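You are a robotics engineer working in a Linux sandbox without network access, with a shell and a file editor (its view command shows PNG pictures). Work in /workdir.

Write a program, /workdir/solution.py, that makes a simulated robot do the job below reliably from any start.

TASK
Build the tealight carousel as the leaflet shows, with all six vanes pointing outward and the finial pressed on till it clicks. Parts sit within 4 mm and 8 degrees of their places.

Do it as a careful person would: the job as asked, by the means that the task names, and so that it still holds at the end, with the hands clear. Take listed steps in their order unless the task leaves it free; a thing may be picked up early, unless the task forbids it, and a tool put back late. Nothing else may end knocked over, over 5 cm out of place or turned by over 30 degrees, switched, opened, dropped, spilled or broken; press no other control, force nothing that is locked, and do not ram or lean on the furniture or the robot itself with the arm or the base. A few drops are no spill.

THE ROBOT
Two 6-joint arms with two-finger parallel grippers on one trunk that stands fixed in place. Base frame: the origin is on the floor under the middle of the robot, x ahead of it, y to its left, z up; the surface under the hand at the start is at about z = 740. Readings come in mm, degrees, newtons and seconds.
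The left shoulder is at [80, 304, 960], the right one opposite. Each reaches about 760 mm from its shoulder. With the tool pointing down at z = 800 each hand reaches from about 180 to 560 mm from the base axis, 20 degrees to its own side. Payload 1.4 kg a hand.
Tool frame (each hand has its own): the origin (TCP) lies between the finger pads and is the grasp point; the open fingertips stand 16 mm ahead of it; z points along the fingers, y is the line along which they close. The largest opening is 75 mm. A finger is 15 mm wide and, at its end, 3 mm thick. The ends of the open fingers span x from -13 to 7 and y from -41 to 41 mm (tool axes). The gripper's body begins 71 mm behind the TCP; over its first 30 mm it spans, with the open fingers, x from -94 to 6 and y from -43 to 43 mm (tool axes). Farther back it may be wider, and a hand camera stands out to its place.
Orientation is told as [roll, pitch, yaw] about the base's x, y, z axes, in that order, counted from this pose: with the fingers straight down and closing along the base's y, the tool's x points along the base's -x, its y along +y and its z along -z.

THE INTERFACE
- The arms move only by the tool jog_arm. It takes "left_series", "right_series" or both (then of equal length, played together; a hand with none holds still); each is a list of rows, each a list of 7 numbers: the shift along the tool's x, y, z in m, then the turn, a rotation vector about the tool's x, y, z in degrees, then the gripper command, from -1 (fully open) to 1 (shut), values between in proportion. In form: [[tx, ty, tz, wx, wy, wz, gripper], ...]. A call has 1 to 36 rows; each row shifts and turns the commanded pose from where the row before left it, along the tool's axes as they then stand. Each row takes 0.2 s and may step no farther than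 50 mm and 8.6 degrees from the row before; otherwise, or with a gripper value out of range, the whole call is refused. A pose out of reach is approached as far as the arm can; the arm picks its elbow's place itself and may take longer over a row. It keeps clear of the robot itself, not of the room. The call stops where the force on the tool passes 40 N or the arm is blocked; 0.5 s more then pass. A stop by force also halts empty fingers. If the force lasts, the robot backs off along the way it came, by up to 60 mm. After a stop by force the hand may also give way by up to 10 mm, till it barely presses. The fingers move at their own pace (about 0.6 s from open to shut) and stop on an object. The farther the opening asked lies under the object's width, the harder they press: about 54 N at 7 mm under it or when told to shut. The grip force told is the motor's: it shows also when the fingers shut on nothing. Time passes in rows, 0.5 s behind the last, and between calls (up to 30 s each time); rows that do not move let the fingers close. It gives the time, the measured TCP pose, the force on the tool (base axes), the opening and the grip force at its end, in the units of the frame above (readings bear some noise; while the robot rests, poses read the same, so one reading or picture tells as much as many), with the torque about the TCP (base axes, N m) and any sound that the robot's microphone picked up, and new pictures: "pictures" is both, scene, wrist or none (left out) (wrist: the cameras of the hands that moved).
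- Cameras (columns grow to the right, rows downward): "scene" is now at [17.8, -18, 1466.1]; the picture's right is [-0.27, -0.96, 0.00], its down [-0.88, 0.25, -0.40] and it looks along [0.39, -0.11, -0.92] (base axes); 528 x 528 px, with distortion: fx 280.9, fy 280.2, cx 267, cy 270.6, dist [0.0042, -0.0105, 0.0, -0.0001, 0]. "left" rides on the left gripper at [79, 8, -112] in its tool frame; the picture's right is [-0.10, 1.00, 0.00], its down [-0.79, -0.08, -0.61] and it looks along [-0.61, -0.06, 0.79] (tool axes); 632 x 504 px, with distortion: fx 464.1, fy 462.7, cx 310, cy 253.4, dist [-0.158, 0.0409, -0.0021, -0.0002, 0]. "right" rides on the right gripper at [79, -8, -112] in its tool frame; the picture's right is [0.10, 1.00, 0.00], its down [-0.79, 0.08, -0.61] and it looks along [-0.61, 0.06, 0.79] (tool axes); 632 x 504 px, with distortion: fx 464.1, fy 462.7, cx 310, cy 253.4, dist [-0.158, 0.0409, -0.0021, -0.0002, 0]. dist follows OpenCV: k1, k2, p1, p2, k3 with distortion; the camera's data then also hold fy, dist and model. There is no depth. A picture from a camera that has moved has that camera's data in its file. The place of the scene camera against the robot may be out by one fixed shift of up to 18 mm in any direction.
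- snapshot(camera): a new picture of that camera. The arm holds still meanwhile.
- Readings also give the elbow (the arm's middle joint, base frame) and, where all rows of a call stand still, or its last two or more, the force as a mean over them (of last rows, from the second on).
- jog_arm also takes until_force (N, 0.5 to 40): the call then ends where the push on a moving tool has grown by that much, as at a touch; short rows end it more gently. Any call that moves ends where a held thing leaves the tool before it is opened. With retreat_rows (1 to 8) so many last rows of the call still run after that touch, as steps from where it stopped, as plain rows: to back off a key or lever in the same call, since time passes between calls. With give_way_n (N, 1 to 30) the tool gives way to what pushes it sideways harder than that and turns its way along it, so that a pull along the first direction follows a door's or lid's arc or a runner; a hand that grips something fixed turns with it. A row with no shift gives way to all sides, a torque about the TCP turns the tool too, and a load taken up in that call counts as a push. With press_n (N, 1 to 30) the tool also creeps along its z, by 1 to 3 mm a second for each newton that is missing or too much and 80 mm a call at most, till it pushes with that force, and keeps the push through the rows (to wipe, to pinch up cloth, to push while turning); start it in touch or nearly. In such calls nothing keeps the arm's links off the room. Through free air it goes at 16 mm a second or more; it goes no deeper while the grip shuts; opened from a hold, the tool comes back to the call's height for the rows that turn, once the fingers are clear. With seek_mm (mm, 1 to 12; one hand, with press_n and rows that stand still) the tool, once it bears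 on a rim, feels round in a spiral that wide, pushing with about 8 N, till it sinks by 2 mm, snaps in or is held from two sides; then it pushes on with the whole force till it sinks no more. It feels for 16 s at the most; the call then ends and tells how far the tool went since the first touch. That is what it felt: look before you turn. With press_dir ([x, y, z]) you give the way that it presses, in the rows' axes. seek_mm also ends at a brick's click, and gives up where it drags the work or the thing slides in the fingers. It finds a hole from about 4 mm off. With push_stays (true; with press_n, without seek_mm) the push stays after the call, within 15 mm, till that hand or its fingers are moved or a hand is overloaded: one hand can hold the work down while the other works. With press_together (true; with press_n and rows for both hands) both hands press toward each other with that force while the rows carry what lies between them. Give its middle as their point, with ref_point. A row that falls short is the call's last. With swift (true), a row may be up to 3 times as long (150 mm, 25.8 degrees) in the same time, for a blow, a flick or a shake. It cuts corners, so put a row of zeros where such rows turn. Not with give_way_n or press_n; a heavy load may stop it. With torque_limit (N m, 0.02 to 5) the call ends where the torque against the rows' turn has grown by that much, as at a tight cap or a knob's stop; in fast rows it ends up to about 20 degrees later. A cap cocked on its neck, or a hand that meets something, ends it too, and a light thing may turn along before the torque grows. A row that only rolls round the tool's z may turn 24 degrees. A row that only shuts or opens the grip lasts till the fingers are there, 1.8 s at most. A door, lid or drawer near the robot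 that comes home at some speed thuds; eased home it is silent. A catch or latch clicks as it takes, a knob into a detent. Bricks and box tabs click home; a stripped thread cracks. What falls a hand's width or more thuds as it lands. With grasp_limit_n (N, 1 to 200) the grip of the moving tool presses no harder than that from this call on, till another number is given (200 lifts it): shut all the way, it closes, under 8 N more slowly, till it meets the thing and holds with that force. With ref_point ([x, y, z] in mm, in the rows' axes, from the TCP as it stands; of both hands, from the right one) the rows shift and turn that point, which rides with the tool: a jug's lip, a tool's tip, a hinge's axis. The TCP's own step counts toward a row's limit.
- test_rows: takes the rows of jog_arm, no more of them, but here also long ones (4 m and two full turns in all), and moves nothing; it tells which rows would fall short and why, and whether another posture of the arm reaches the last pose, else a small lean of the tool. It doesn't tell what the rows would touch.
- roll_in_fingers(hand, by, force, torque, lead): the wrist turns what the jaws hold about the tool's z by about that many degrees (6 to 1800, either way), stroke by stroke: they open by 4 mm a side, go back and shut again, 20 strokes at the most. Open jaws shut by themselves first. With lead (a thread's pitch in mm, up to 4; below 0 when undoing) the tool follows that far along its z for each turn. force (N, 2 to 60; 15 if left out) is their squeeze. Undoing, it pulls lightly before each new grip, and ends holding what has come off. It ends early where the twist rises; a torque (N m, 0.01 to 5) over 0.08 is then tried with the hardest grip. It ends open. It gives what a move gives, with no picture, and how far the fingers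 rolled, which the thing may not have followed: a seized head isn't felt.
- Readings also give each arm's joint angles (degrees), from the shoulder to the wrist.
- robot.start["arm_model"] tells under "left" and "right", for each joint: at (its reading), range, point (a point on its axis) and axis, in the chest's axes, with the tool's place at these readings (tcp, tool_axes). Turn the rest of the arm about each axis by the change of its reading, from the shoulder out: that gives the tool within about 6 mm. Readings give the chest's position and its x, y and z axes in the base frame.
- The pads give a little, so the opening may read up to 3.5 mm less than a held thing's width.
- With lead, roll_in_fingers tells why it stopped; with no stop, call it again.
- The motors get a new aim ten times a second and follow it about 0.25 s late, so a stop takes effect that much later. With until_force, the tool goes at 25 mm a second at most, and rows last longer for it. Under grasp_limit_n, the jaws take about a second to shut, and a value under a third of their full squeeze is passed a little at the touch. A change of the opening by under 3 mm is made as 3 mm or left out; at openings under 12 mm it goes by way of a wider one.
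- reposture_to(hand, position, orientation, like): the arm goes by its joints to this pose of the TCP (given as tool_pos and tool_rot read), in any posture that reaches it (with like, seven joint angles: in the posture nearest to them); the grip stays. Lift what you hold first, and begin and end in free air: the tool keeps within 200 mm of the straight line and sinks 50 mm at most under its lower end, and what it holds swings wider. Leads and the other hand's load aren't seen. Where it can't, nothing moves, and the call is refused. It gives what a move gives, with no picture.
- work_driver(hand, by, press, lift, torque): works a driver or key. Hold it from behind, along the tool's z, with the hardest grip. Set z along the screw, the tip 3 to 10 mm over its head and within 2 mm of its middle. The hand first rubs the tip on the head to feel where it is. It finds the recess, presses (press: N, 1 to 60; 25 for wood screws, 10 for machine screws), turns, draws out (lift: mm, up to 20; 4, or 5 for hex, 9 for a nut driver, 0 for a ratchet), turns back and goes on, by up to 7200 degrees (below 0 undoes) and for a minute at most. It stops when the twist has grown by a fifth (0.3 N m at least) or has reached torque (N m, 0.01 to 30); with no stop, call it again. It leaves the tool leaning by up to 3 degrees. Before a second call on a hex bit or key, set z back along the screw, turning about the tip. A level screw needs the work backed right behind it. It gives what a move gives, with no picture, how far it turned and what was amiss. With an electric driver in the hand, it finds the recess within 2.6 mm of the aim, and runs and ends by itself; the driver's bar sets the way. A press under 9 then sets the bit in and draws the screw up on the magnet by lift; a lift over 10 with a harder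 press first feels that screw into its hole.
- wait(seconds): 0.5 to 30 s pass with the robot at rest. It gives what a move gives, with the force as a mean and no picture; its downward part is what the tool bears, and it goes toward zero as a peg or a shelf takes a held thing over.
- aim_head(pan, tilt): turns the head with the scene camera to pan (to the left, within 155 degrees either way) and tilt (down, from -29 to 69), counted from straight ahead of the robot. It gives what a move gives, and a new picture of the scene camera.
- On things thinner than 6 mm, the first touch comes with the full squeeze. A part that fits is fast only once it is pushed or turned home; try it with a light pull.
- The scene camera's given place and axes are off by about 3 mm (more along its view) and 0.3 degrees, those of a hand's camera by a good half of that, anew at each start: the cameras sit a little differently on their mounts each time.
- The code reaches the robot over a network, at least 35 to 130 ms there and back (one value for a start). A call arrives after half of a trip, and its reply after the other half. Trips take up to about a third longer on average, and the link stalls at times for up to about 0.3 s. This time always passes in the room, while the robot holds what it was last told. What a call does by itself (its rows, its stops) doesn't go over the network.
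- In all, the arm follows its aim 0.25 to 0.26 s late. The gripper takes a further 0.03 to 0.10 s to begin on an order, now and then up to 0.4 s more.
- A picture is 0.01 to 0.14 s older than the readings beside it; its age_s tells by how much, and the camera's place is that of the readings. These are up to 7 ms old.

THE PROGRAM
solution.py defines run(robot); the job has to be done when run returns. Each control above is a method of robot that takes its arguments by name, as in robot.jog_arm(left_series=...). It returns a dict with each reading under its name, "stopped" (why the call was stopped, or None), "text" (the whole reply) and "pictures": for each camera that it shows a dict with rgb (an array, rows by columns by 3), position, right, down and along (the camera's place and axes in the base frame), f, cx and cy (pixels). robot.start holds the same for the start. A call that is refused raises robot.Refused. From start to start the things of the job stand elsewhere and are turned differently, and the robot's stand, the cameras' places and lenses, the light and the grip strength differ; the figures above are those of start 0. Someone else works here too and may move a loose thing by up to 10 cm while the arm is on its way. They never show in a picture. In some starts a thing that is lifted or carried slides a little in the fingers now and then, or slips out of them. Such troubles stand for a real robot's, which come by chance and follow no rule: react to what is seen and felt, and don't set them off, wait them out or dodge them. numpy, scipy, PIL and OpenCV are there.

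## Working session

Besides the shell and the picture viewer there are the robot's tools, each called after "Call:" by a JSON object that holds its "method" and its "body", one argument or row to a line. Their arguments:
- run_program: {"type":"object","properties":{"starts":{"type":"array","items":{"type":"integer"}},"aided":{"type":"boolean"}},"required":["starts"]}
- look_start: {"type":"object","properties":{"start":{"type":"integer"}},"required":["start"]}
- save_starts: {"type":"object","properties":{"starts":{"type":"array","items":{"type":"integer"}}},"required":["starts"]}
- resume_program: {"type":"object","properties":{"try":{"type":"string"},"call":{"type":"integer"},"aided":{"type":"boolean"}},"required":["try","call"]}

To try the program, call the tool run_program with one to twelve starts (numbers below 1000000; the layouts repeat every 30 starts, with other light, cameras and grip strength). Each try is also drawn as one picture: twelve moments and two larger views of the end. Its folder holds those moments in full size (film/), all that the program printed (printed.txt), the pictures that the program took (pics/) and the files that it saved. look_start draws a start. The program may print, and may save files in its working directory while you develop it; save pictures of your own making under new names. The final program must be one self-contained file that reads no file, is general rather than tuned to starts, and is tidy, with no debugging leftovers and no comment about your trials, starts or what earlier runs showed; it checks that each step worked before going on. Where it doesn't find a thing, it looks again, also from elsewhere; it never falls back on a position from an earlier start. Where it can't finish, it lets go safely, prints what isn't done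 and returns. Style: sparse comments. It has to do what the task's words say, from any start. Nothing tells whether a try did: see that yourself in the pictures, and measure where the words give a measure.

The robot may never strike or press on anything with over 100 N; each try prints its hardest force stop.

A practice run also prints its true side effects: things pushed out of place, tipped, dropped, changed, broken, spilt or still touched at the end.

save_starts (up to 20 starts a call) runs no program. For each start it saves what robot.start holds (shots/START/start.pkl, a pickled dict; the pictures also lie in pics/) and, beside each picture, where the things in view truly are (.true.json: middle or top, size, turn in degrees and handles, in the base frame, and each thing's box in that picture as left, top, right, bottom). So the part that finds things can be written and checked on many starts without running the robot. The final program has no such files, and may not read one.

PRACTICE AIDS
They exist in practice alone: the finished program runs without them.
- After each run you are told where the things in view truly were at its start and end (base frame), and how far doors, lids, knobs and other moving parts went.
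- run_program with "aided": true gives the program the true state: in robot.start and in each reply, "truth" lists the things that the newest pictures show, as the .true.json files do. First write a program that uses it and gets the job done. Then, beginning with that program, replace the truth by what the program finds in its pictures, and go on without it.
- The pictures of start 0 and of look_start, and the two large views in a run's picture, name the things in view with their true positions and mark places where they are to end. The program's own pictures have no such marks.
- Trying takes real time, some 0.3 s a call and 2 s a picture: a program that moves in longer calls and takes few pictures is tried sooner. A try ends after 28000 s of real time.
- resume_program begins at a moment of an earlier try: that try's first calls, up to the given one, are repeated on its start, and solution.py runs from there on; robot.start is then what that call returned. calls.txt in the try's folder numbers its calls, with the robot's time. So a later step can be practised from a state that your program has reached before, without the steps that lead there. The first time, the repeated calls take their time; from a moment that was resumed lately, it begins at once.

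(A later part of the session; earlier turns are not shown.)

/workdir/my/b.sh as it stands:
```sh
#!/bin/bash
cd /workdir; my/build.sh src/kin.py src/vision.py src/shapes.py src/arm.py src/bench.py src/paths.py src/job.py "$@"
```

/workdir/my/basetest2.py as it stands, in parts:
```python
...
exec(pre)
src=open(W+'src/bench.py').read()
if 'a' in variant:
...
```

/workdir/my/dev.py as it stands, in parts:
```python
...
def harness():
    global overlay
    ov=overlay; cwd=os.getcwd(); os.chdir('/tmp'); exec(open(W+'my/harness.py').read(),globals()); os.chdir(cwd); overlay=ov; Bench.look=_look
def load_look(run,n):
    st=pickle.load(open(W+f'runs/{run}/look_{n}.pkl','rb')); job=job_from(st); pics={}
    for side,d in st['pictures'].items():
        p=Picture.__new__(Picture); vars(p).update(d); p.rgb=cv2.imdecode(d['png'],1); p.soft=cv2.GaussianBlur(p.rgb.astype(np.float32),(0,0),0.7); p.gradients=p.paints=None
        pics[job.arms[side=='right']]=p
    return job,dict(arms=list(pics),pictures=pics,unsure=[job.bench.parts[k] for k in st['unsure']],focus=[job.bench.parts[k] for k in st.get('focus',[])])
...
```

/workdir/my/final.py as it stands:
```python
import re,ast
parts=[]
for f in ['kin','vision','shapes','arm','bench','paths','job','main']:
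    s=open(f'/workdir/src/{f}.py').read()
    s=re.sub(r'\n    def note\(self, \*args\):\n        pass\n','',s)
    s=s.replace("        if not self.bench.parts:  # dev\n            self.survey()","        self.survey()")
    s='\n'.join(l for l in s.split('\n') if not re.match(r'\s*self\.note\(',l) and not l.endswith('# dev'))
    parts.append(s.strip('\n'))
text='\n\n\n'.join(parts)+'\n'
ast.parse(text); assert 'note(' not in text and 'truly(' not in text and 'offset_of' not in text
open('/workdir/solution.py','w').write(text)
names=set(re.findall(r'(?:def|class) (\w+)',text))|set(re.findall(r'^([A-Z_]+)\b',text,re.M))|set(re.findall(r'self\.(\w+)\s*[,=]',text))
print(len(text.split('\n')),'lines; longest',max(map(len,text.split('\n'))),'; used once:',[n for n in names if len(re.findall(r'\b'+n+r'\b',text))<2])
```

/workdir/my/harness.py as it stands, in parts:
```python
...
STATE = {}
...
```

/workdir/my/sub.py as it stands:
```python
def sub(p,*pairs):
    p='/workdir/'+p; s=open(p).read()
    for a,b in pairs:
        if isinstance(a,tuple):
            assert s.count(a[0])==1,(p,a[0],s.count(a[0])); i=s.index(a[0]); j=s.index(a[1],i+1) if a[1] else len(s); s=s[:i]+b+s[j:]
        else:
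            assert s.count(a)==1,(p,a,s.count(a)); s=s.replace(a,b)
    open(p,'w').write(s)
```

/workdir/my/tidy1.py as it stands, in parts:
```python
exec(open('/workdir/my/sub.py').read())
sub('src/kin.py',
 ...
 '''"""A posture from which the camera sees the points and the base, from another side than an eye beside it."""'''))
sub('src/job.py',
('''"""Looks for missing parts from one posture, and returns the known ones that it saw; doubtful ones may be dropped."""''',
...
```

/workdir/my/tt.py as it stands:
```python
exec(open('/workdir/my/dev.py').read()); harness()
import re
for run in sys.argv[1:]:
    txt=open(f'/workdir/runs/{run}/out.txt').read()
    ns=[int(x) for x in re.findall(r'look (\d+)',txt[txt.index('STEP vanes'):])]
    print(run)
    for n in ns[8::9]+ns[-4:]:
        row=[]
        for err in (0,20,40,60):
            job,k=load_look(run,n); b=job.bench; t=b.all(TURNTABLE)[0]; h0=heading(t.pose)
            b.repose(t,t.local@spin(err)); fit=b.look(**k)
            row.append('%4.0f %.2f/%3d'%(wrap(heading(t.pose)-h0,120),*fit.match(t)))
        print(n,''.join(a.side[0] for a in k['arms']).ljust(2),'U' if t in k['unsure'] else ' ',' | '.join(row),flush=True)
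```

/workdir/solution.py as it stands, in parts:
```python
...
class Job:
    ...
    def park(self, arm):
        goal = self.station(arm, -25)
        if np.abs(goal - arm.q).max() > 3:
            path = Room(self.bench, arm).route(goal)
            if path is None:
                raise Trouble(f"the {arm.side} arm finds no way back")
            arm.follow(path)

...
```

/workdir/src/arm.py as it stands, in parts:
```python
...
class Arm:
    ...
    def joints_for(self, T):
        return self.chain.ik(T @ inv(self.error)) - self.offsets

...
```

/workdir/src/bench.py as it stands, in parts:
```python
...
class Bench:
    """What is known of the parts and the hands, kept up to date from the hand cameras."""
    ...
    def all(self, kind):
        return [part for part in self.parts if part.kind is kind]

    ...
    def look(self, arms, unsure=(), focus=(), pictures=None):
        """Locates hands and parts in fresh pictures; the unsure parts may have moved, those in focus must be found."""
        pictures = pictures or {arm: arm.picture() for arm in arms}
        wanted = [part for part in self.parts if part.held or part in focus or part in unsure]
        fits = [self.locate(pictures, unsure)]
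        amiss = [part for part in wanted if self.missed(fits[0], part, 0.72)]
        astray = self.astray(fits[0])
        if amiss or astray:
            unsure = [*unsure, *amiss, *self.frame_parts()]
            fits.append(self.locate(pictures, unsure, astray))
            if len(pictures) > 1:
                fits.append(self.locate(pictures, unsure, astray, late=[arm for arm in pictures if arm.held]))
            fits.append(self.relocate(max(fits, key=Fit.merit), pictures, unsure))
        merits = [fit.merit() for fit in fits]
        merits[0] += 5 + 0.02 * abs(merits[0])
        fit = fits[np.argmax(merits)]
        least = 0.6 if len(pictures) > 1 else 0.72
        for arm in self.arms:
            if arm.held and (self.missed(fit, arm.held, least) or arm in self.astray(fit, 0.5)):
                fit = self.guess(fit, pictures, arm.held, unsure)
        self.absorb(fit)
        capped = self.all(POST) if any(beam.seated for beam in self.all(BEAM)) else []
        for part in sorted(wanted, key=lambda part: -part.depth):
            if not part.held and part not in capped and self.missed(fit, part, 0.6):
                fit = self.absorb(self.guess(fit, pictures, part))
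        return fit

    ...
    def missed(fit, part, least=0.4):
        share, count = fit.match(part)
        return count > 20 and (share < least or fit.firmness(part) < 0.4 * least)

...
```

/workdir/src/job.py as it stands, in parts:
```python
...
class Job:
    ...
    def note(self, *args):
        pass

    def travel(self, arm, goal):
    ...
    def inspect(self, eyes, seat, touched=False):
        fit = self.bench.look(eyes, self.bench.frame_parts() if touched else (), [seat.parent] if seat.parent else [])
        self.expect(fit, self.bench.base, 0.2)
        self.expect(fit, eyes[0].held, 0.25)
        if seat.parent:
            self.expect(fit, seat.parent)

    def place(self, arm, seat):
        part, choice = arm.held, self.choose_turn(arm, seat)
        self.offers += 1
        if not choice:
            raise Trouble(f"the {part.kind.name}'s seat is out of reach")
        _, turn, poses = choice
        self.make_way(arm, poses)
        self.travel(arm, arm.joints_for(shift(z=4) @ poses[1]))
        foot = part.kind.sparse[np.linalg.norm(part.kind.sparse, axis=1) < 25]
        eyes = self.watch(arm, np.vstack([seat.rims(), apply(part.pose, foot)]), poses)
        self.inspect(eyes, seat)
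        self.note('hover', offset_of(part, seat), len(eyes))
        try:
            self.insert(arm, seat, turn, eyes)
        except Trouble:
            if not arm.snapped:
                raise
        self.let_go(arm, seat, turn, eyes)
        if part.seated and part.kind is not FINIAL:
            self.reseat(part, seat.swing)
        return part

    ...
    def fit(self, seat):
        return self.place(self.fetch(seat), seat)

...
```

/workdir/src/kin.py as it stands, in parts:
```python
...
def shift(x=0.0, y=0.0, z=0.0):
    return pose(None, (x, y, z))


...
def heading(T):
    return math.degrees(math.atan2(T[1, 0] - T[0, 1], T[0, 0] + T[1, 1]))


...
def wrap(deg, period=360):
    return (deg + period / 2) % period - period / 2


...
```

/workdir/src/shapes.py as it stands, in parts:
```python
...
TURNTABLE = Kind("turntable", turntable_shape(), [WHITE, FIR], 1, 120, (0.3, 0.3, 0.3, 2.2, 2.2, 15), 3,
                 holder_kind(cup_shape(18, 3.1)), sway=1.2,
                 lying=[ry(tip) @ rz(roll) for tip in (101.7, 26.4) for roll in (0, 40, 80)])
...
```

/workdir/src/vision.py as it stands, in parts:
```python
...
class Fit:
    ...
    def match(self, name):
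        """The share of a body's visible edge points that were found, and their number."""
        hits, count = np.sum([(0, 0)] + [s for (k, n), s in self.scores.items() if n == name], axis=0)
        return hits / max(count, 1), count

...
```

```bash
cd /workdir && python3 - <<'E'
exec(open('/workdir/my/sub.py').read())
sub('src/bench.py',("""            if not part.held and part not in capped and self.missed(fit, part, 0.6):
""","""            plain = part.kind is TURNTABLE and fit.match(part)[1] > 150  # its disc and rod match at any heading
            if not part.held and part not in capped and self.missed(fit, part, 0.75 if plain else 0.6):
"""))
sub('src/job.py',("""        self.travel(arm, arm.joints_for(shift(z=4) @ poses[1]))
        foot =""","""        hover = arm.joints_for(shift(z=4) @ poses[1])
        self.travel(arm, hover)
        foot ="""),("""        self.inspect(eyes, seat)
        self.note('hover'""","""        if np.abs(arm.q - hover).max() > 6:  # it has had to make way for the other hand
            self.travel(arm, hover)
        self.inspect(eyes, seat)
        self.note('hover'"""))
E
sed -i 's/for n in ns\[8::9\]+ns\[-4:\]:/for n in ns[8::9]:/' my/tt.py
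(timeout 280 python3 my/tt.py 050_start193 > my/tt1.txt 2>&1 & timeout 280 python3 my/tt.py 050_start189 > my/tt2.txt 2>&1; wait); cat my/tt1.txt my/tt2.txt
```

```text
050_start193
399 rl U   -0 0.83/301 |   -0 0.85/300 |    0 0.81/306 |   -0 0.88/300
427 rl U    0 0.78/305 |   -0 0.82/316 |   -0 0.82/314 |   -0 0.82/313
456 r       0 0.00/  0 |   20 0.00/  0 |   40 0.00/  0 |  -60 0.00/  0
050_start189
353 rl U   -0 0.85/297 |  -14 0.64/297 |   -1 0.81/295 |   -1 0.84/297
379 rl      0 0.84/300 |   20 0.62/295 |   42 0.60/295 |  -59 0.59/304
411 rl U    0 0.82/292 |   -0 0.84/295 |    0 0.84/289 |    1 0.83/295
```

```bash
cd /workdir && cat > my/tt2.py <<'E'
exec(open('/workdir/my/dev.py').read()); harness()
import re
cv2.setNumThreads(1)
calls=[0]; _g=Bench.guess
def g(self,fit,pics,part,*a):
    calls[0]+=part.kind is TURNTABLE; return _g(self,fit,pics,part,*a)
Bench.guess=g
for run in sys.argv[1:]:
    txt=open(f'/workdir/runs/{run}/out.txt').read()
    if 'STEP vanes' not in txt: continue
    ns=[int(x) for x in re.findall(r'look (\d+) r \S+ \S+ l ',txt[txt.index('STEP post'):])]
    row=[]
    for n in ns[5::17]:
        job,k=load_look(run,n); b=job.bench; t=b.all(TURNTABLE)[0]; h0=heading(t.pose)
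        if t not in k['unsure']: continue
        calls[0]=0; t0=time.process_time(); fit=b.look(**k)
        row.append('%d: %2.0f %.2f/%3d%s %.0fs'%(n,wrap(heading(t.pose)-h0,120),*fit.match(t),' G'*calls[0],time.process_time()-t0))
    print(run,' | '.join(row),flush=True)
E
export OMP_NUM_THREADS=1 OPENBLAS_NUM_THREADS=1; (timeout 150 python3 my/tt2.py 050_start130 050_start184 050_start189 050_start192 046_start123 046_start57 > my/tt1.txt 2>&1 & timeout 150 python3 my/tt2.py 050_start197 050_start198 050_start199 050_start200 046_start79 046_start94 > my/tt2.txt 2>&1; wait); cat my/tt1.txt my/tt2.txt
```

```text
050_start130 433: -0 0.93/292 2s | 517: -1 0.89/290 2s | 598: -0 0.91/297 3s
050_start184 341: -0 0.91/373 1s | 429: -0 0.92/284 2s | 599:  0 0.90/275 3s
050_start189 394: -0 0.83/299 2s | 550:  0 0.88/317 2s
050_start192 437: -0 0.89/303 2s | 534: -0 0.91/275 1s | 639: -0 0.86/305 7s
046_start123 315:  0 0.85/675 1s | 493: -0 0.88/365 2s | 668: -0 0.88/249 3s
046_start57 384:  0 0.92/296 2s | 479: -0 0.91/302 2s | 563: -0 0.91/276 3s
050_start197 575: -0 0.89/342 3s
050_start198 397: -0 0.91/287 6s
050_start199 294:  0 0.92/618 1s | 349: -0 0.91/669 1s | 479: -0 0.90/328 2s | 561:  0 0.94/182 1s | 655:  0 0.91/314 2s | 738: -0 0.88/309 3s
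050_start200 217: -0 0.89/815 1s | 307: -0 0.90/532 1s | 584:  0 0.87/270 2s | 700:  0 0.91/276 3s
046_start79 287:  0 0.89/538 1s | 416: -1 0.87/305 2s | 497:  0 0.96/183 1s | 678: -1 0.89/289 3s
046_start94 341: -0 0.90/329 1s
```

```bash
cd /workdir && cat my/stop.py my/full.py | head -30 && cat > my/yieldtest.py <<'E'
STOP_AT = 'turntable'
_watch = Job.watch
def forced_watch(self, arm, points, poses):
    STATE['w'] = STATE.get('w', 0) + 1
    if STATE['w'] > 2: raise KeyboardInterrupt
    self.park(arm); print('parked', arm.side, self.robot.n)
    return _watch(self, arm, points, poses)
Job.watch = forced_watch
E
my/b.sh my/harness.py my/stop.py my/full.py my/yieldtest.py; tail -12 solution.py | head -5
```

```text
STOP_AT = 'hub'
RESUME = {}
def run(robot):
    t0 = time.time(); s = int(os.getcwd().split('start')[-1].split('_')[0])
    if s in RESUME: job = STATE['job'] = resumed(robot, *RESUME[s])
    else: job = STATE['job'] = Job(Counted(robot))
    try: job.build()
    except KeyboardInterrupt: pass
    except Trouble as t:
        print('FAILED', STATE.get('step'), t); log('FAILED', STATE.get('step'), t)
    job.finish()
    print('undone', job.undone(), job.robot.n, f't {job.robot.t:.0f} real {time.time() - t0:.0f} cpu {time.process_time():.0f}')


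STOP_AT = 'turntable'
_watch = Job.watch
def forced_watch(self, arm, points, poses):
```

Call:
{"method": "run_program", "body": {
  "starts": [342],
  "aided": true
}}

```text
start 342: the program did not end by itself; ended at 282 s after 104 calls; force stops 0; side effects: carousel light4 is still touched; picture: runs/060_start342/film.png
truly, at the start (base frame, mm): carousel base middle [461.0, -165.0, 763.0], turned -91.0 degrees; tree turntable middle [485.0, 165.0, 871.0], turned -91.0 degrees; tealight middle [323.0, 2.0, 757.0], turned -91.0 degrees; tealight middle [324.0, 74.0, 757.0], turned -91.0 degrees; tealight middle [395.0, 1.0, 757.0], turned -91.0 degrees; tealight middle [396.0, 73.0, 757.0], turned -91.0 degrees; turned post middle [330.0, 147.0, 836.0], turned -91.0 degrees; turned post middle [331.0, 207.0, 836.0], turned -91.0 degrees; top beam middle [583.0, -426.0, 765.0], turned -91.0 degrees; spoked hub middle [514.0, 30.0, 767.0], turned -81.0 degrees; fan vane middle [346.0, -343.0, 769.0], turned -1.0 degrees; fan vane middle [345.0, -423.0, 769.0], turned -1.0 degrees; fan vane middle [344.0, -503.0, 769.0], turned -1.0 degrees; fan vane middle [471.0, -345.0, 769.0], turned -1.0 degrees; fan vane middle [470.0, -425.0, 769.0], turned -1.0 degrees; fan vane middle [469.0, -505.0, 769.0], turned -1.0 degrees
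truly, at the end (base frame, mm): carousel base middle [461.0, -165.0, 763.0], turned -91.0 degrees; tree turntable middle [485.0, 165.0, 871.0], turned -91.0 degrees; tealight middle [529.0, -110.0, 779.0], turned -127.0 degrees; tealight middle [324.0, 74.0, 757.0], turned -91.0 degrees; tealight middle [526.0, -221.0, 779.0], turned -124.0 degrees; tealight middle [324.0, 1.0, 787.0], turned -94.0 degrees; turned post middle [330.0, 147.0, 836.0], turned -91.0 degrees; turned post middle [331.0, 207.0, 836.0], turned -91.0 degrees; top beam middle [583.0, -426.0, 765.0], turned -91.0 degrees; spoked hub middle [514.0, 30.0, 767.0], turned -81.0 degrees; fan vane middle [346.0, -343.0, 769.0], turned -1.0 degrees; fan vane middle [345.0, -423.0, 769.0], turned -1.0 degrees; fan vane middle [344.0, -503.0, 769.0], turned -1.0 degrees; fan vane middle [471.0, -345.0, 769.0], turned -1.0 degrees; fan vane middle [470.0, -425.0, 769.0], turned -1.0 degrees; fan vane middle [469.0, -505.0, 769.0], turned -1.0 degrees
parked right 26
parked right 72
Traceback (most recent call last):
  File "solution.py", line 2506, in run
    job.finish()
    ~~~~~~~~~~^^
  File "solution.py", line 2332, in finish
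    step(arm)
    ~~~~^^^^^
  File "solution.py", line 2306, in put_back
    self.place(arm, halts[0])
    ~~~~~~~~~~^^^^^^^^^^^^^^^
  File "solution.py", line 2067, in place
    eyes = self.watch(arm, np.vstack([seat.rims(), apply(part.pose, foot)]), poses)
  File "solution.py", line 2514, in forced_watch
    if STATE['w'] > 2: raise KeyboardInterrupt
                       ^^^^^^^^^^^^^^^^^^^^^^^
KeyboardInterrupt
```

```bash
cd /workdir && grep -E "hover|END|TROUBLE|STEP" runs/059_start342/out.txt | cut -c1-120; python3 my/final.py && cp solution.py old/final4.py && cp -r src old/src059 && diff old/final3.py solution.py; python3 -m py_compile solution.py && echo compiled
```

```text
2352 lines; longest 120 ; used once: ['run']
1191c1191,1192
<             if not part.held and part not in capped and self.missed(fit, part, 0.6):
---
>             plain = part.kind is TURNTABLE and fit.match(part)[1] > 150  # its disc and rod match at any heading
>             if not part.held and part not in capped and self.missed(fit, part, 0.75 if plain else 0.6):
2046c2047,2048
<         self.travel(arm, arm.joints_for(shift(z=4) @ poses[1]))
---
>         hover = arm.joints_for(shift(z=4) @ poses[1])
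>         self.travel(arm, hover)
2048a2051,2052
>         if np.abs(arm.q - hover).max() > 6:  # it has had to make way for the other hand
>             self.travel(arm, hover)
compiled
grep: runs/059_start342/out.txt: No such file or directory
```

```bash
cd /workdir && grep -E "hover|END|TROUBLE|STEP" runs/060_start342/out.txt | cut -c1-100; cmp solution.py old/final4.py && echo final build in place
```

```text
STEP tealight 12 cpu 17
    hover off [13.3   0.5  31.53] tilt [-0.7   1.38] yaw 149.7 2 
 END off [-0.93  0.03  0.45] tilt [0.04 0.37] yaw 150.0 (np.float64(0.9), np.int64(160)) beam [ 583.
STEP tealight 58 cpu 55
    hover off [ 3.68  2.74 33.61] tilt [-0.96  1.  ] yaw 149.5 2 
 END off [ 0.64 -0.02  0.34] tilt [-0.29 -0.28] yaw 150.0 (np.float64(0.8563218390804598), np.int64(
STEP tealight 91 cpu 71
final build in place
```

Call:
{"method": "run_program", "body": {
  "starts": [348,349,350,351,352,353,354,355,356,357,358,373]
}}

```text
start 348: the program ran to its end; ended at 1693 s after 621 calls; force stops 0; side effects: none; picture: runs/061_start348/film.png
truly, at the start (base frame, mm): carousel base middle [460.0, -205.0, 763.0], turned -90.0 degrees; tree turntable middle [480.0, 125.0, 871.0], turned -90.0 degrees; tealight middle [320.0, -40.0, 757.0], turned -90.0 degrees; tealight middle [320.0, 32.0, 757.0], turned -90.0 degrees; tealight middle [392.0, -40.0, 757.0], turned -90.0 degrees; tealight middle [392.0, 32.0, 757.0], turned -90.0 degrees; turned post middle [325.0, 105.0, 836.0], turned -90.0 degrees; turned post middle [325.0, 165.0, 836.0], turned -90.0 degrees; top beam middle [585.0, -465.0, 765.0], turned -90.0 degrees; spoked hub middle [510.0, -10.0, 767.0], turned -80.0 degrees; fan vane middle [346.0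, -385.0, 769.0], turned 0.0 degrees; fan vane middle [346.0, -465.0, 769.0], turned 0.0 degrees; fan vane middle [346.0, -545.0, 769.0], turned 0.0 degrees; fan vane middle [471.0, -385.0, 769.0], turned 0.0 degrees; fan vane middle [471.0, -465.0, 769.0], turned 0.0 degrees; fan vane middle [471.0, -545.0, 769.0], turned 0.0 degrees
truly, at the end (base frame, mm): carousel base middle [460.0, -205.0, 763.0], turned -90.0 degrees; tree turntable middle [460.0, -205.0, 876.0], turned -91.0 degrees; tealight middle [394.0, -262.0, 779.0], turned -127.0 degrees; tealight middle [394.0, -149.0, 779.0], turned -83.0 degrees; tealight middle [526.0, -262.0, 779.0], turned -125.0 degrees; tealight middle [525.0, -149.0, 779.0], turned -115.0 degrees; turned post middle [460.0, -285.0, 841.0], turned -139.0 degrees; turned post middle [460.0, -125.0, 841.0], turned -127.0 degrees; top beam middle [460.0, -205.0, 917.0], turned -90.0 degrees; spoked hub middle [460.0, -205.0, 967.0], turned -30.0 degrees; fan vane middle [460.0, -277.0, 967.0], turned -90.0 degrees; fan vane middle [523.0, -241.0, 967.0], turned -30.0 degrees; fan vane middle [523.0, -168.0, 967.0], turned 30.0 degrees; fan vane middle [460.0, -132.0, 967.0], turned 90.0 degrees; fan vane middle [397.0, -169.0, 967.0], turned 150.0 degrees; fan vane middle [397.0, -241.0, 967.0], turned -150.0 degrees
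The carousel is built.

start 349: the program ran to its end; ended at 2277 s after 855 calls; force stops 0; side effects: none; picture: runs/061_start349/film.png
truly, at the start (base frame, mm): carousel base middle [470.0, -43.0, 763.0], turned -89.0 degrees; tree turntable middle [484.0, 288.0, 871.0], turned -89.0 degrees; tealight middle [327.0, 120.0, 757.0], turned -89.0 degrees; tealight middle [326.0, 192.0, 757.0], turned -89.0 degrees; tealight middle [399.0, 121.0, 757.0], turned -89.0 degrees; tealight middle [398.0, 193.0, 757.0], turned -89.0 degrees; turned post middle [329.0, 265.0, 836.0], turned -89.0 degrees; turned post middle [328.0, 325.0, 836.0], turned -89.0 degrees; top beam middle [600.0, -300.0, 765.0], turned -89.0 degrees; spoked hub middle [516.0, 153.0, 767.0], turned -79.0 degrees; fan vane middle [360.0, -225.0, 769.0], turned 1.0 degrees; fan vane middle [361.0, -305.0, 769.0], turned 1.0 degrees; fan vane middle [363.0, -385.0, 769.0], turned 1.0 degrees; fan vane middle [485.0, -223.0, 769.0], turned 1.0 degrees; fan vane middle [486.0, -303.0, 769.0], turned 1.0 degrees; fan vane middle [488.0, -382.0, 769.0], turned 1.0 degrees
truly, at the end (base frame, mm): carousel base middle [470.0, -43.0, 763.0], turned -89.0 degrees; tree turntable middle [471.0, -43.0, 876.0], turned -90.0 degrees; tealight middle [537.0, -97.0, 779.0], turned -130.0 degrees; tealight middle [404.0, 12.0, 779.0], turned -110.0 degrees; tealight middle [535.0, 14.0, 779.0], turned -91.0 degrees; tealight middle [405.0, -99.0, 779.0], turned -121.0 degrees; turned post middle [472.0, -123.0, 841.0], turned -149.0 degrees; turned post middle [469.0, 37.0, 841.0], turned -132.0 degrees; top beam middle [471.0, -43.0, 917.0], turned -89.0 degrees; spoked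 hub middle [471.0, -43.0, 967.0], turned -90.0 degrees; fan vane middle [471.0, -115.0, 967.0], turned -90.0 degrees; fan vane middle [533.0, -6.0, 967.0], turned 30.0 degrees; fan vane middle [534.0, -79.0, 967.0], turned -30.0 degrees; fan vane middle [408.0, -80.0, 967.0], turned -150.0 degrees; fan vane middle [470.0, 30.0, 967.0], turned 90.0 degrees; fan vane middle [408.0, -7.0, 967.0], turned 150.0 degrees
The carousel is built.

start 350: the program ran to its end; ended at 1779 s after 685 calls; force stops 0; side effects: none; picture: runs/061_start350/film.png
truly, at the start (base frame, mm): carousel base middle [411.0, -176.0, 763.0], turned -90.0 degrees; tree turntable middle [431.0, 154.0, 871.0], turned -90.0 degrees; tealight middle [271.0, -12.0, 757.0], turned -90.0 degrees; tealight middle [271.0, 60.0, 757.0], turned -90.0 degrees; tealight middle [343.0, -12.0, 757.0], turned -90.0 degrees; tealight middle [343.0, 60.0, 757.0], turned -90.0 degrees; turned post middle [276.0, 133.0, 836.0], turned -90.0 degrees; turned post middle [276.0, 193.0, 836.0], turned -90.0 degrees; top beam middle [537.0, -436.0, 765.0], turned -90.0 degrees; spoked hub middle [461.0, 19.0, 767.0], turned -80.0 degrees; fan vane middle [298.0, -357.0, 769.0], turned 0.0 degrees; fan vane middle [298.0, -437.0, 769.0], turned 0.0 degrees; fan vane middle [299.0, -517.0, 769.0], turned 0.0 degrees; fan vane middle [423.0, -356.0, 769.0], turned 0.0 degrees; fan vane middle [423.0, -436.0, 769.0], turned 0.0 degrees; fan vane middle [424.0, -516.0, 769.0], turned 0.0 degrees
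truly, at the end (base frame, mm): carousel base middle [412.0, -176.0, 763.0], turned -90.0 degrees; tree turntable middle [411.0, -176.0, 876.0], turned -90.0 degrees; tealight middle [345.0, -121.0, 779.0], turned -99.0 degrees; tealight middle [346.0, -232.0, 779.0], turned -140.0 degrees; tealight middle [478.0, -232.0, 779.0], turned -126.0 degrees; tealight middle [478.0, -120.0, 779.0], turned -112.0 degrees; turned post middle [412.0, -256.0, 841.0], turned -139.0 degrees; turned post middle [412.0, -96.0, 841.0], turned -132.0 degrees; top beam middle [412.0, -177.0, 917.0], turned -90.0 degrees; spoked hub middle [411.0, -177.0, 967.0], turned -30.0 degrees; fan vane middle [412.0, -249.0, 967.0], turned -90.0 degrees; fan vane middle [474.0, -213.0, 967.0], turned -30.0 degrees; fan vane middle [474.0, -140.0, 967.0], turned 30.0 degrees; fan vane middle [411.0, -104.0, 967.0], turned 90.0 degrees; fan vane middle [348.0, -141.0, 967.0], turned 150.0 degrees; fan vane middle [349.0, -213.0, 967.0], turned -150.0 degrees
The carousel is built.

start 351: the program ran to its end; ended at 1797 s after 628 calls; force stops 0; side effects: none; picture: runs/061_start351/film.png
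truly, at the start (base frame, mm): carousel base middle [470.0, -196.0, 763.0], turned -88.0 degrees; tree turntable middle [480.0, 135.0, 871.0], turned -88.0 degrees; tealight middle [325.0, -35.0, 757.0], turned -88.0 degrees; tealight middle [323.0, 37.0, 757.0], turned -88.0 degrees; tealight middle [397.0, -33.0, 757.0], turned -88.0 degrees; tealight middle [395.0, 39.0, 757.0], turned -88.0 degrees; turned post middle [326.0, 110.0, 836.0], turned -88.0 degrees; turned post middle [324.0, 170.0, 836.0], turned -88.0 degrees; top beam middle [602.0, -452.0, 765.0], turned -88.0 degrees; spoked hub middle [514.0, 1.0, 767.0], turned -78.0 degrees; fan vane middle [361.0, -379.0, 769.0], turned 2.0 degrees; fan vane middle [364.0, -459.0, 769.0], turned 2.0 degrees; fan vane middle [366.0, -539.0, 769.0], turned 2.0 degrees; fan vane middle [486.0, -375.0, 769.0], turned 2.0 degrees; fan vane middle [489.0, -455.0, 769.0], turned 2.0 degrees; fan vane middle [491.0, -535.0, 769.0], turned 2.0 degrees
truly, at the end (base frame, mm): carousel base middle [470.0, -196.0, 763.0], turned -88.0 degrees; tree turntable middle [470.0, -196.0, 876.0], turned -89.0 degrees; tealight middle [405.0, -253.0, 779.0], turned -116.0 degrees; tealight middle [403.0, -142.0, 779.0], turned -83.0 degrees; tealight middle [538.0, -251.0, 779.0], turned -116.0 degrees; tealight middle [535.0, -138.0, 779.0], turned -101.0 degrees; turned post middle [472.0, -276.0, 841.0], turned -146.0 degrees; turned post middle [468.0, -116.0, 841.0], turned -126.0 degrees; top beam middle [470.0, -196.0, 917.0], turned -88.0 degrees; spoked hub middle [470.0, -196.0, 967.0], turned -29.0 degrees; fan vane middle [471.0, -269.0, 967.0], turned -89.0 degrees; fan vane middle [533.0, -231.0, 967.0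], turned -29.0 degrees; fan vane middle [532.0, -159.0, 967.0], turned 31.0 degrees; fan vane middle [468.0, -124.0, 967.0], turned 91.0 degrees; fan vane middle [406.0, -161.0, 967.0], turned 151.0 degrees; fan vane middle [407.0, -234.0, 967.0], turned -149.0 degrees
The carousel is built.

start 352: the program ran to its end; ended at 1805 s after 675 calls; force stops 0; side effects: none; picture: runs/061_start352/film.png
truly, at the start (base frame, mm): carousel base middle [516.0, -165.0, 763.0], turned -90.0 degrees; tree turntable middle [533.0, 165.0, 871.0], turned -90.0 degrees; tealight middle [375.0, -1.0, 757.0], turned -90.0 degrees; tealight middle [374.0, 71.0, 757.0], turned -90.0 degrees; tealight middle [447.0, -1.0, 757.0], turned -90.0 degrees; tealight middle [446.0, 71.0, 757.0], turned -90.0 degrees; turned post middle [378.0, 144.0, 836.0], turned -90.0 degrees; turned post middle [378.0, 204.0, 836.0], turned -90.0 degrees; top beam middle [643.0, -424.0, 765.0], turned -90.0 degrees; spoked hub middle [564.0, 30.0, 767.0], turned -80.0 degrees; fan vane middle [404.0, -346.0, 769.0], turned 0.0 degrees; fan vane middle [405.0, -426.0, 769.0], turned 0.0 degrees; fan vane middle [405.0, -506.0, 769.0], turned 0.0 degrees; fan vane middle [529.0, -345.0, 769.0], turned 0.0 degrees; fan vane middle [530.0, -425.0, 769.0], turned 0.0 degrees; fan vane middle [530.0, -505.0, 769.0], turned 0.0 degrees
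truly, at the end (base frame, mm): carousel base middle [516.0, -165.0, 763.0], turned -90.0 degrees; tree turntable middle [517.0, -166.0, 876.0], turned -90.0 degrees; tealight middle [583.0, -108.0, 779.0], turned -112.0 degrees; tealight middle [452.0, -221.0, 779.0], turned -95.0 degrees; tealight middle [582.0, -220.0, 779.0], turned -113.0 degrees; tealight middle [451.0, -110.0, 779.0], turned -110.0 degrees; turned post middle [517.0, -245.0, 841.0], turned -129.0 degrees; turned post middle [516.0, -85.0, 841.0], turned -121.0 degrees; top beam middle [517.0, -165.0, 917.0], turned -89.0 degrees; spoked hub middle [517.0, -166.0, 967.0], turned -30.0 degrees; fan vane middle [580.0, -202.0, 967.0], turned -30.0 degrees; fan vane middle [454.0, -202.0, 967.0], turned -150.0 degrees; fan vane middle [579.0, -129.0, 967.0], turned 30.0 degrees; fan vane middle [516.0, -93.0, 967.0], turned 90.0 degrees; fan vane middle [454.0, -130.0, 967.0], turned 150.0 degrees; fan vane middle [517.0, -238.0, 967.0], turned -90.0 degrees
The carousel is built.

start 353: the program ran to its end; ended at 1618 s after 607 calls; force stops 0; side effects: none; picture: runs/061_start353/film.png
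truly, at the start (base frame, mm): carousel base middle [469.0, -198.0, 763.0], turned -90.0 degrees; tree turntable middle [488.0, 132.0, 871.0], turned -90.0 degrees; tealight middle [329.0, -34.0, 757.0], turned -90.0 degrees; tealight middle [328.0, 38.0, 757.0], turned -90.0 degrees; tealight middle [401.0, -34.0, 757.0], turned -90.0 degrees; tealight middle [400.0, 38.0, 757.0], turned -90.0 degrees; turned post middle [333.0, 111.0, 836.0], turned -90.0 degrees; turned post middle [333.0, 171.0, 836.0], turned -90.0 degrees; top beam middle [595.0, -458.0, 765.0], turned -90.0 degrees; spoked hub middle [518.0, -3.0, 767.0], turned -80.0 degrees; fan vane middle [357.0, -379.0, 769.0], turned 0.0 degrees; fan vane middle [357.0, -459.0, 769.0], turned 0.0 degrees; fan vane middle [357.0, -539.0, 769.0], turned 0.0 degrees; fan vane middle [482.0, -378.0, 769.0], turned 0.0 degrees; fan vane middle [482.0, -458.0, 769.0], turned 0.0 degrees; fan vane middle [482.0, -538.0, 769.0], turned 0.0 degrees
truly, at the end (base frame, mm): carousel base middle [469.0, -198.0, 763.0], turned -90.0 degrees; tree turntable middle [469.0, -198.0, 876.0], turned -92.0 degrees; tealight middle [535.0, -143.0, 779.0], turned -119.0 degrees; tealight middle [403.0, -255.0, 779.0], turned -74.0 degrees; tealight middle [535.0, -254.0, 779.0], turned -124.0 degrees; tealight middle [404.0, -142.0, 779.0], turned -98.0 degrees; turned post middle [469.0, -279.0, 841.0], turned -135.0 degrees; turned post middle [469.0, -118.0, 841.0], turned -127.0 degrees; top beam middle [470.0, -198.0, 917.0], turned -90.0 degrees; spoked hub middle [469.0, -198.0, 967.0], turned -30.0 degrees; fan vane middle [469.0, -271.0, 967.0], turned -90.0 degrees; fan vane middle [532.0, -235.0, 967.0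], turned -30.0 degrees; fan vane middle [532.0, -162.0, 967.0], turned 30.0 degrees; fan vane middle [469.0, -126.0, 967.0], turned 90.0 degrees; fan vane middle [407.0, -162.0, 967.0], turned 150.0 degrees; fan vane middle [406.0, -235.0, 967.0], turned -150.0 degrees
The carousel is built.

start 354: the program ran to its end; ended at 1837 s after 712 calls; force stops 0; side effects: none; picture: runs/061_start354/film.png
truly, at the start (base frame, mm): carousel base middle [517.0, -179.0, 763.0], turned -90.0 degrees; tree turntable middle [537.0, 151.0, 871.0], turned -90.0 degrees; tealight middle [377.0, -14.0, 757.0], turned -90.0 degrees; tealight middle [377.0, 58.0, 757.0], turned -90.0 degrees; tealight middle [449.0, -14.0, 757.0], turned -90.0 degrees; tealight middle [449.0, 58.0, 757.0], turned -90.0 degrees; turned post middle [382.0, 131.0, 836.0], turned -90.0 degrees; turned post middle [382.0, 191.0, 836.0], turned -90.0 degrees; top beam middle [641.0, -439.0, 765.0], turned -90.0 degrees; spoked hub middle [567.0, 16.0, 767.0], turned -80.0 degrees; fan vane middle [403.0, -359.0, 769.0], turned 0.0 degrees; fan vane middle [403.0, -439.0, 769.0], turned 0.0 degrees; fan vane middle [403.0, -519.0, 769.0], turned 0.0 degrees; fan vane middle [528.0, -359.0, 769.0], turned 0.0 degrees; fan vane middle [528.0, -439.0, 769.0], turned 0.0 degrees; fan vane middle [528.0, -519.0, 769.0], turned 0.0 degrees
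truly, at the end (base frame, mm): carousel base middle [517.0, -179.0, 763.0], turned -90.0 degrees; tree turntable middle [517.0, -179.0, 876.0], turned -91.0 degrees; tealight middle [452.0, -235.0, 779.0], turned -118.0 degrees; tealight middle [583.0, -123.0, 779.0], turned -107.0 degrees; tealight middle [582.0, -234.0, 779.0], turned -128.0 degrees; tealight middle [452.0, -122.0, 779.0], turned -99.0 degrees; turned post middle [517.0, -259.0, 841.0], turned -136.0 degrees; turned post middle [517.0, -99.0, 841.0], turned -124.0 degrees; top beam middle [518.0, -179.0, 917.0], turned -90.0 degrees; spoked hub middle [518.0, -179.0, 967.0], turned -30.0 degrees; fan vane middle [581.0, -215.0, 967.0], turned -30.0 degrees; fan vane middle [455.0, -216.0, 967.0], turned -150.0 degrees; fan vane middle [580.0, -143.0, 967.0], turned 30.0 degrees; fan vane middle [517.0, -106.0, 967.0], turned 90.0 degrees; fan vane middle [454.0, -143.0, 967.0], turned 150.0 degrees; fan vane middle [518.0, -251.0, 967.0], turned -90.0 degrees
The carousel is built.

start 355: the program ran to its end; ended at 1684 s after 632 calls; force stops 0; side effects: none; picture: runs/061_start355/film.png
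truly, at the start (base frame, mm): carousel base middle [462.0, -210.0, 763.0], turned -91.0 degrees; tree turntable middle [487.0, 120.0, 871.0], turned -91.0 degrees; tealight middle [325.0, -43.0, 757.0], turned -91.0 degrees; tealight middle [326.0, 29.0, 757.0], turned -91.0 degrees; tealight middle [397.0, -44.0, 757.0], turned -91.0 degrees; tealight middle [398.0, 28.0, 757.0], turned -91.0 degrees; turned post middle [332.0, 102.0, 836.0], turned -91.0 degrees; turned post middle [332.0, 162.0, 836.0], turned -91.0 degrees; top beam middle [584.0, -472.0, 765.0], turned -91.0 degrees; spoked hub middle [515.0, -16.0, 767.0], turned -81.0 degrees; fan vane middle [346.0, -389.0, 769.0], turned -1.0 degrees; fan vane middle [345.0, -469.0, 769.0], turned -1.0 degrees; fan vane middle [344.0, -549.0, 769.0], turned -1.0 degrees; fan vane middle [471.0, -390.0, 769.0], turned -1.0 degrees; fan vane middle [469.0, -550.0, 769.0], turned -1.0 degrees; finial middle [586.0, 58.0, 764.0], turned -91.0 degrees
truly, at the end (base frame, mm): carousel base middle [462.0, -210.0, 763.0], turned -91.0 degrees; tree turntable middle [462.0, -210.0, 876.0], turned -90.0 degrees; tealight middle [528.0, -267.0, 779.0], turned -126.0 degrees; tealight middle [396.0, -265.0, 779.0], turned -100.0 degrees; tealight middle [530.0, -154.0, 779.0], turned -114.0 degrees; tealight middle [397.0, -154.0, 779.0], turned -122.0 degrees; turned post middle [462.0, -290.0, 841.0], turned -154.0 degrees; turned post middle [464.0, -130.0, 841.0], turned -137.0 degrees; top beam middle [463.0, -210.0, 917.0], turned -91.0 degrees; spoked hub middle [463.0, -210.0, 967.0], turned -31.0 degrees; fan vane middle [462.0, -283.0, 967.0], turned -91.0 degrees; fan vane middle [526.0, -175.0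, 967.0], turned 30.0 degrees; fan vane middle [525.0, -247.0, 967.0], turned -30.0 degrees; fan vane middle [463.0, -138.0, 967.0], turned 89.0 degrees; fan vane middle [400.0, -174.0, 967.0], turned 149.0 degrees; fan vane middle [400.0, -246.0, 967.0], turned -151.0 degrees
The carousel is built.

start 356: the program ran to its end; ended at 1652 s after 606 calls; force stops 0; side effects: none; picture: runs/061_start356/film.png
truly, at the start (base frame, mm): carousel base middle [457.0, -199.0, 763.0], turned -90.0 degrees; tree turntable middle [477.0, 131.0, 871.0], turned -90.0 degrees; tealight middle [317.0, -34.0, 757.0], turned -90.0 degrees; tealight middle [317.0, 38.0, 757.0], turned -90.0 degrees; tealight middle [389.0, -34.0, 757.0], turned -90.0 degrees; tealight middle [389.0, 38.0, 757.0], turned -90.0 degrees; turned post middle [322.0, 111.0, 836.0], turned -90.0 degrees; turned post middle [322.0, 171.0, 836.0], turned -90.0 degrees; top beam middle [581.0, -459.0, 765.0], turned -90.0 degrees; spoked hub middle [507.0, -4.0, 767.0], turned -80.0 degrees; fan vane middle [343.0, -379.0, 769.0], turned 0.0 degrees; fan vane middle [343.0, -459.0, 769.0], turned 0.0 degrees; fan vane middle [343.0, -539.0, 769.0], turned 0.0 degrees; fan vane middle [468.0, -379.0, 769.0], turned 0.0 degrees; fan vane middle [468.0, -459.0, 769.0], turned 0.0 degrees; fan vane middle [468.0, -539.0, 769.0], turned 0.0 degrees
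truly, at the end (base frame, mm): carousel base middle [457.0, -199.0, 763.0], turned -90.0 degrees; tree turntable middle [456.0, -199.0, 876.0], turned -90.0 degrees; tealight middle [523.0, -144.0, 779.0], turned -117.0 degrees; tealight middle [391.0, -143.0, 779.0], turned -74.0 degrees; tealight middle [522.0, -256.0, 779.0], turned -119.0 degrees; tealight middle [391.0, -255.0, 779.0], turned -121.0 degrees; turned post middle [457.0, -279.0, 841.0], turned -143.0 degrees; turned post middle [457.0, -119.0, 841.0], turned -130.0 degrees; top beam middle [457.0, -200.0, 917.0], turned -90.0 degrees; spoked hub middle [457.0, -199.0, 967.0], turned -30.0 degrees; fan vane middle [457.0, -272.0, 967.0], turned -90.0 degrees; fan vane middle [520.0, -235.0, 967.0], turned -30.0 degrees; fan vane middle [519.0, -163.0, 967.0], turned 30.0 degrees; fan vane middle [457.0, -127.0, 967.0], turned 90.0 degrees; fan vane middle [394.0, -163.0, 967.0], turned 150.0 degrees; fan vane middle [394.0, -236.0, 967.0], turned -150.0 degrees
The carousel is built.

start 357: the program ran to its end; ended at 1664 s after 619 calls; force stops 0; side effects: none; picture: runs/061_start357/film.png
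truly, at the start (base frame, mm): carousel base middle [460.0, -205.0, 763.0], turned -90.0 degrees; tree turntable middle [480.0, 125.0, 871.0], turned -90.0 degrees; tealight middle [392.0, -40.0, 757.0], turned -90.0 degrees; tealight middle [392.0, 32.0, 757.0], turned -90.0 degrees; turned post middle [325.0, 105.0, 836.0], turned -90.0 degrees; turned post middle [325.0, 165.0, 836.0], turned -90.0 degrees; top beam middle [585.0, -465.0, 765.0], turned -90.0 degrees; spoked hub middle [510.0, -10.0, 767.0], turned -80.0 degrees; fan vane middle [347.0, -385.0, 769.0], turned 0.0 degrees; fan vane middle [347.0, -465.0, 769.0], turned 0.0 degrees; fan vane middle [347.0, -545.0, 769.0], turned 0.0 degrees; fan vane middle [472.0, -385.0, 769.0], turned 0.0 degrees; fan vane middle [472.0, -465.0, 769.0], turned 0.0 degrees; fan vane middle [472.0, -545.0, 769.0], turned 0.0 degrees; finial middle [580.0, 65.0, 764.0], turned -90.0 degrees; blue t-shirt middle [460.0, 372.0, 777.0], its own corners (two of the hem, then the upper outer ends) [[442.0, 330.0, 748.0], [447.0, 396.0, 747.0], [443.0, 463.0, 747.0], [504.0, 317.0, 747.0]], the middle of its top edge [471.0, 411.0, 782.0], 20% lying open
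truly, at the end (base frame, mm): carousel base middle [460.0, -205.0, 763.0], turned -90.0 degrees; tree turntable middle [460.0, -205.0, 876.0], turned -89.0 degrees; tealight middle [395.0, -261.0, 779.0], turned -126.0 degrees; tealight middle [395.0, -149.0, 779.0], turned -87.0 degrees; tealight middle [525.0, -261.0, 779.0], turned -122.0 degrees; tealight middle [526.0, -148.0, 779.0], turned -101.0 degrees; turned post middle [460.0, -285.0, 841.0], turned -140.0 degrees; turned post middle [460.0, -125.0, 841.0], turned -127.0 degrees; top beam middle [461.0, -205.0, 917.0], turned -90.0 degrees; spoked hub middle [460.0, -205.0, 967.0], turned -30.0 degrees; fan vane middle [460.0, -277.0, 967.0], turned -90.0 degrees; fan vane middle [523.0, -241.0, 967.0], turned -30.0 degrees; fan vane middle [523.0, -169.0, 967.0], turned 30.0 degrees; fan vane middle [461.0, -132.0, 967.0], turned 90.0 degrees; fan vane middle [398.0, -169.0, 967.0], turned 150.0 degrees; fan vane middle [398.0, -241.0, 967.0], turned -150.0 degrees
The carousel is built.

start 358: the program ran to its end; ended at 1654 s after 666 calls; force stops 0; side effects: none; picture: runs/061_start358/film.png
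truly, at the start (base frame, mm): carousel base middle [467.0, -171.0, 763.0], turned -90.0 degrees; tree turntable middle [488.0, 159.0, 871.0], turned -90.0 degrees; tealight middle [328.0, -5.0, 757.0], turned -90.0 degrees; tealight middle [328.0, 67.0, 757.0], turned -90.0 degrees; tealight middle [400.0, -5.0, 757.0], turned -90.0 degrees; tealight middle [400.0, 67.0, 757.0], turned -90.0 degrees; turned post middle [333.0, 140.0, 836.0], turned -90.0 degrees; turned post middle [334.0, 200.0, 836.0], turned -90.0 degrees; top beam middle [590.0, -431.0, 765.0], turned -90.0 degrees; spoked hub middle [518.0, 24.0, 767.0], turned -80.0 degrees; fan vane middle [352.0, -350.0, 769.0], turned 0.0 degrees; fan vane middle [352.0, -430.0, 769.0], turned 0.0 degrees; fan vane middle [352.0, -510.0, 769.0], turned 0.0 degrees; fan vane middle [477.0, -351.0, 769.0], turned 0.0 degrees; fan vane middle [477.0, -431.0, 769.0], turned 0.0 degrees; fan vane middle [477.0, -511.0, 769.0], turned 0.0 degrees
truly, at the end (base frame, mm): carousel base middle [467.0, -171.0, 763.0], turned -90.0 degrees; tree turntable middle [467.0, -170.0, 876.0], turned -92.0 degrees; tealight middle [532.0, -115.0, 779.0], turned -126.0 degrees; tealight middle [401.0, -226.0, 779.0], turned -81.0 degrees; tealight middle [533.0, -227.0, 779.0], turned -123.0 degrees; tealight middle [402.0, -115.0, 779.0], turned -100.0 degrees; turned post middle [467.0, -250.0, 841.0], turned -141.0 degrees; turned post middle [468.0, -91.0, 841.0], turned -111.0 degrees; top beam middle [468.0, -171.0, 917.0], turned -90.0 degrees; spoked hub middle [468.0, -170.0, 967.0], turned -30.0 degrees; fan vane middle [467.0, -243.0, 967.0], turned -90.0 degrees; fan vane middle [530.0, -207.0, 967.0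], turned -30.0 degrees; fan vane middle [531.0, -135.0, 967.0], turned 30.0 degrees; fan vane middle [468.0, -98.0, 967.0], turned 90.0 degrees; fan vane middle [405.0, -134.0, 967.0], turned 150.0 degrees; fan vane middle [405.0, -207.0, 967.0], turned -150.0 degrees
The carousel is built.

start 373: the program ran to its end; ended at 2182 s after 769 calls; force stops 0; side effects: none; picture: runs/061_start373/film.png
truly, at the start (base frame, mm): carousel base middle [513.0, -204.0, 763.0], turned -90.0 degrees; tree turntable middle [535.0, 126.0, 871.0], turned -90.0 degrees; tealight middle [374.0, -38.0, 757.0], turned -90.0 degrees; tealight middle [374.0, 34.0, 757.0], turned -90.0 degrees; tealight middle [446.0, -39.0, 757.0], turned -90.0 degrees; tealight middle [446.0, 33.0, 757.0], turned -90.0 degrees; turned post middle [380.0, 107.0, 836.0], turned -90.0 degrees; turned post middle [380.0, 167.0, 836.0], turned -90.0 degrees; top beam middle [637.0, -464.0, 765.0], turned -90.0 degrees; spoked hub middle [564.0, -9.0, 767.0], turned -80.0 degrees; fan vane middle [399.0, -383.0, 769.0], turned 0.0 degrees; fan vane middle [399.0, -463.0, 769.0], turned 0.0 degrees; fan vane middle [399.0, -543.0, 769.0], turned 0.0 degrees; fan vane middle [524.0, -384.0, 769.0], turned 0.0 degrees; fan vane middle [524.0, -464.0, 769.0], turned 0.0 degrees; fan vane middle [524.0, -544.0, 769.0], turned 0.0 degrees
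truly, at the end (base frame, mm): carousel base middle [514.0, -204.0, 763.0], turned -90.0 degrees; tree turntable middle [514.0, -203.0, 876.0], turned -91.0 degrees; tealight middle [579.0, -260.0, 779.0], turned -133.0 degrees; tealight middle [448.0, -260.0, 779.0], turned -94.0 degrees; tealight middle [449.0, -148.0, 779.0], turned -101.0 degrees; tealight middle [580.0, -149.0, 779.0], turned -115.0 degrees; turned post middle [514.0, -284.0, 841.0], turned -137.0 degrees; turned post middle [514.0, -124.0, 841.0], turned -127.0 degrees; top beam middle [514.0, -204.0, 917.0], turned -90.0 degrees; spoked hub middle [514.0, -203.0, 967.0], turned -30.0 degrees; fan vane middle [451.0, -167.0, 967.0], turned 150.0 degrees; fan vane middle [514.0, -276.0, 967.0], turned -90.0 degrees; fan vane middle [577.0, -167.0, 967.0], turned 30.0 degrees; fan vane middle [514.0, -131.0, 967.0], turned 90.0 degrees; fan vane middle [451.0, -240.0, 967.0], turned -150.0 degrees; fan vane middle [577.0, -240.0, 967.0], turned -30.0 degrees
The carousel is built.
```

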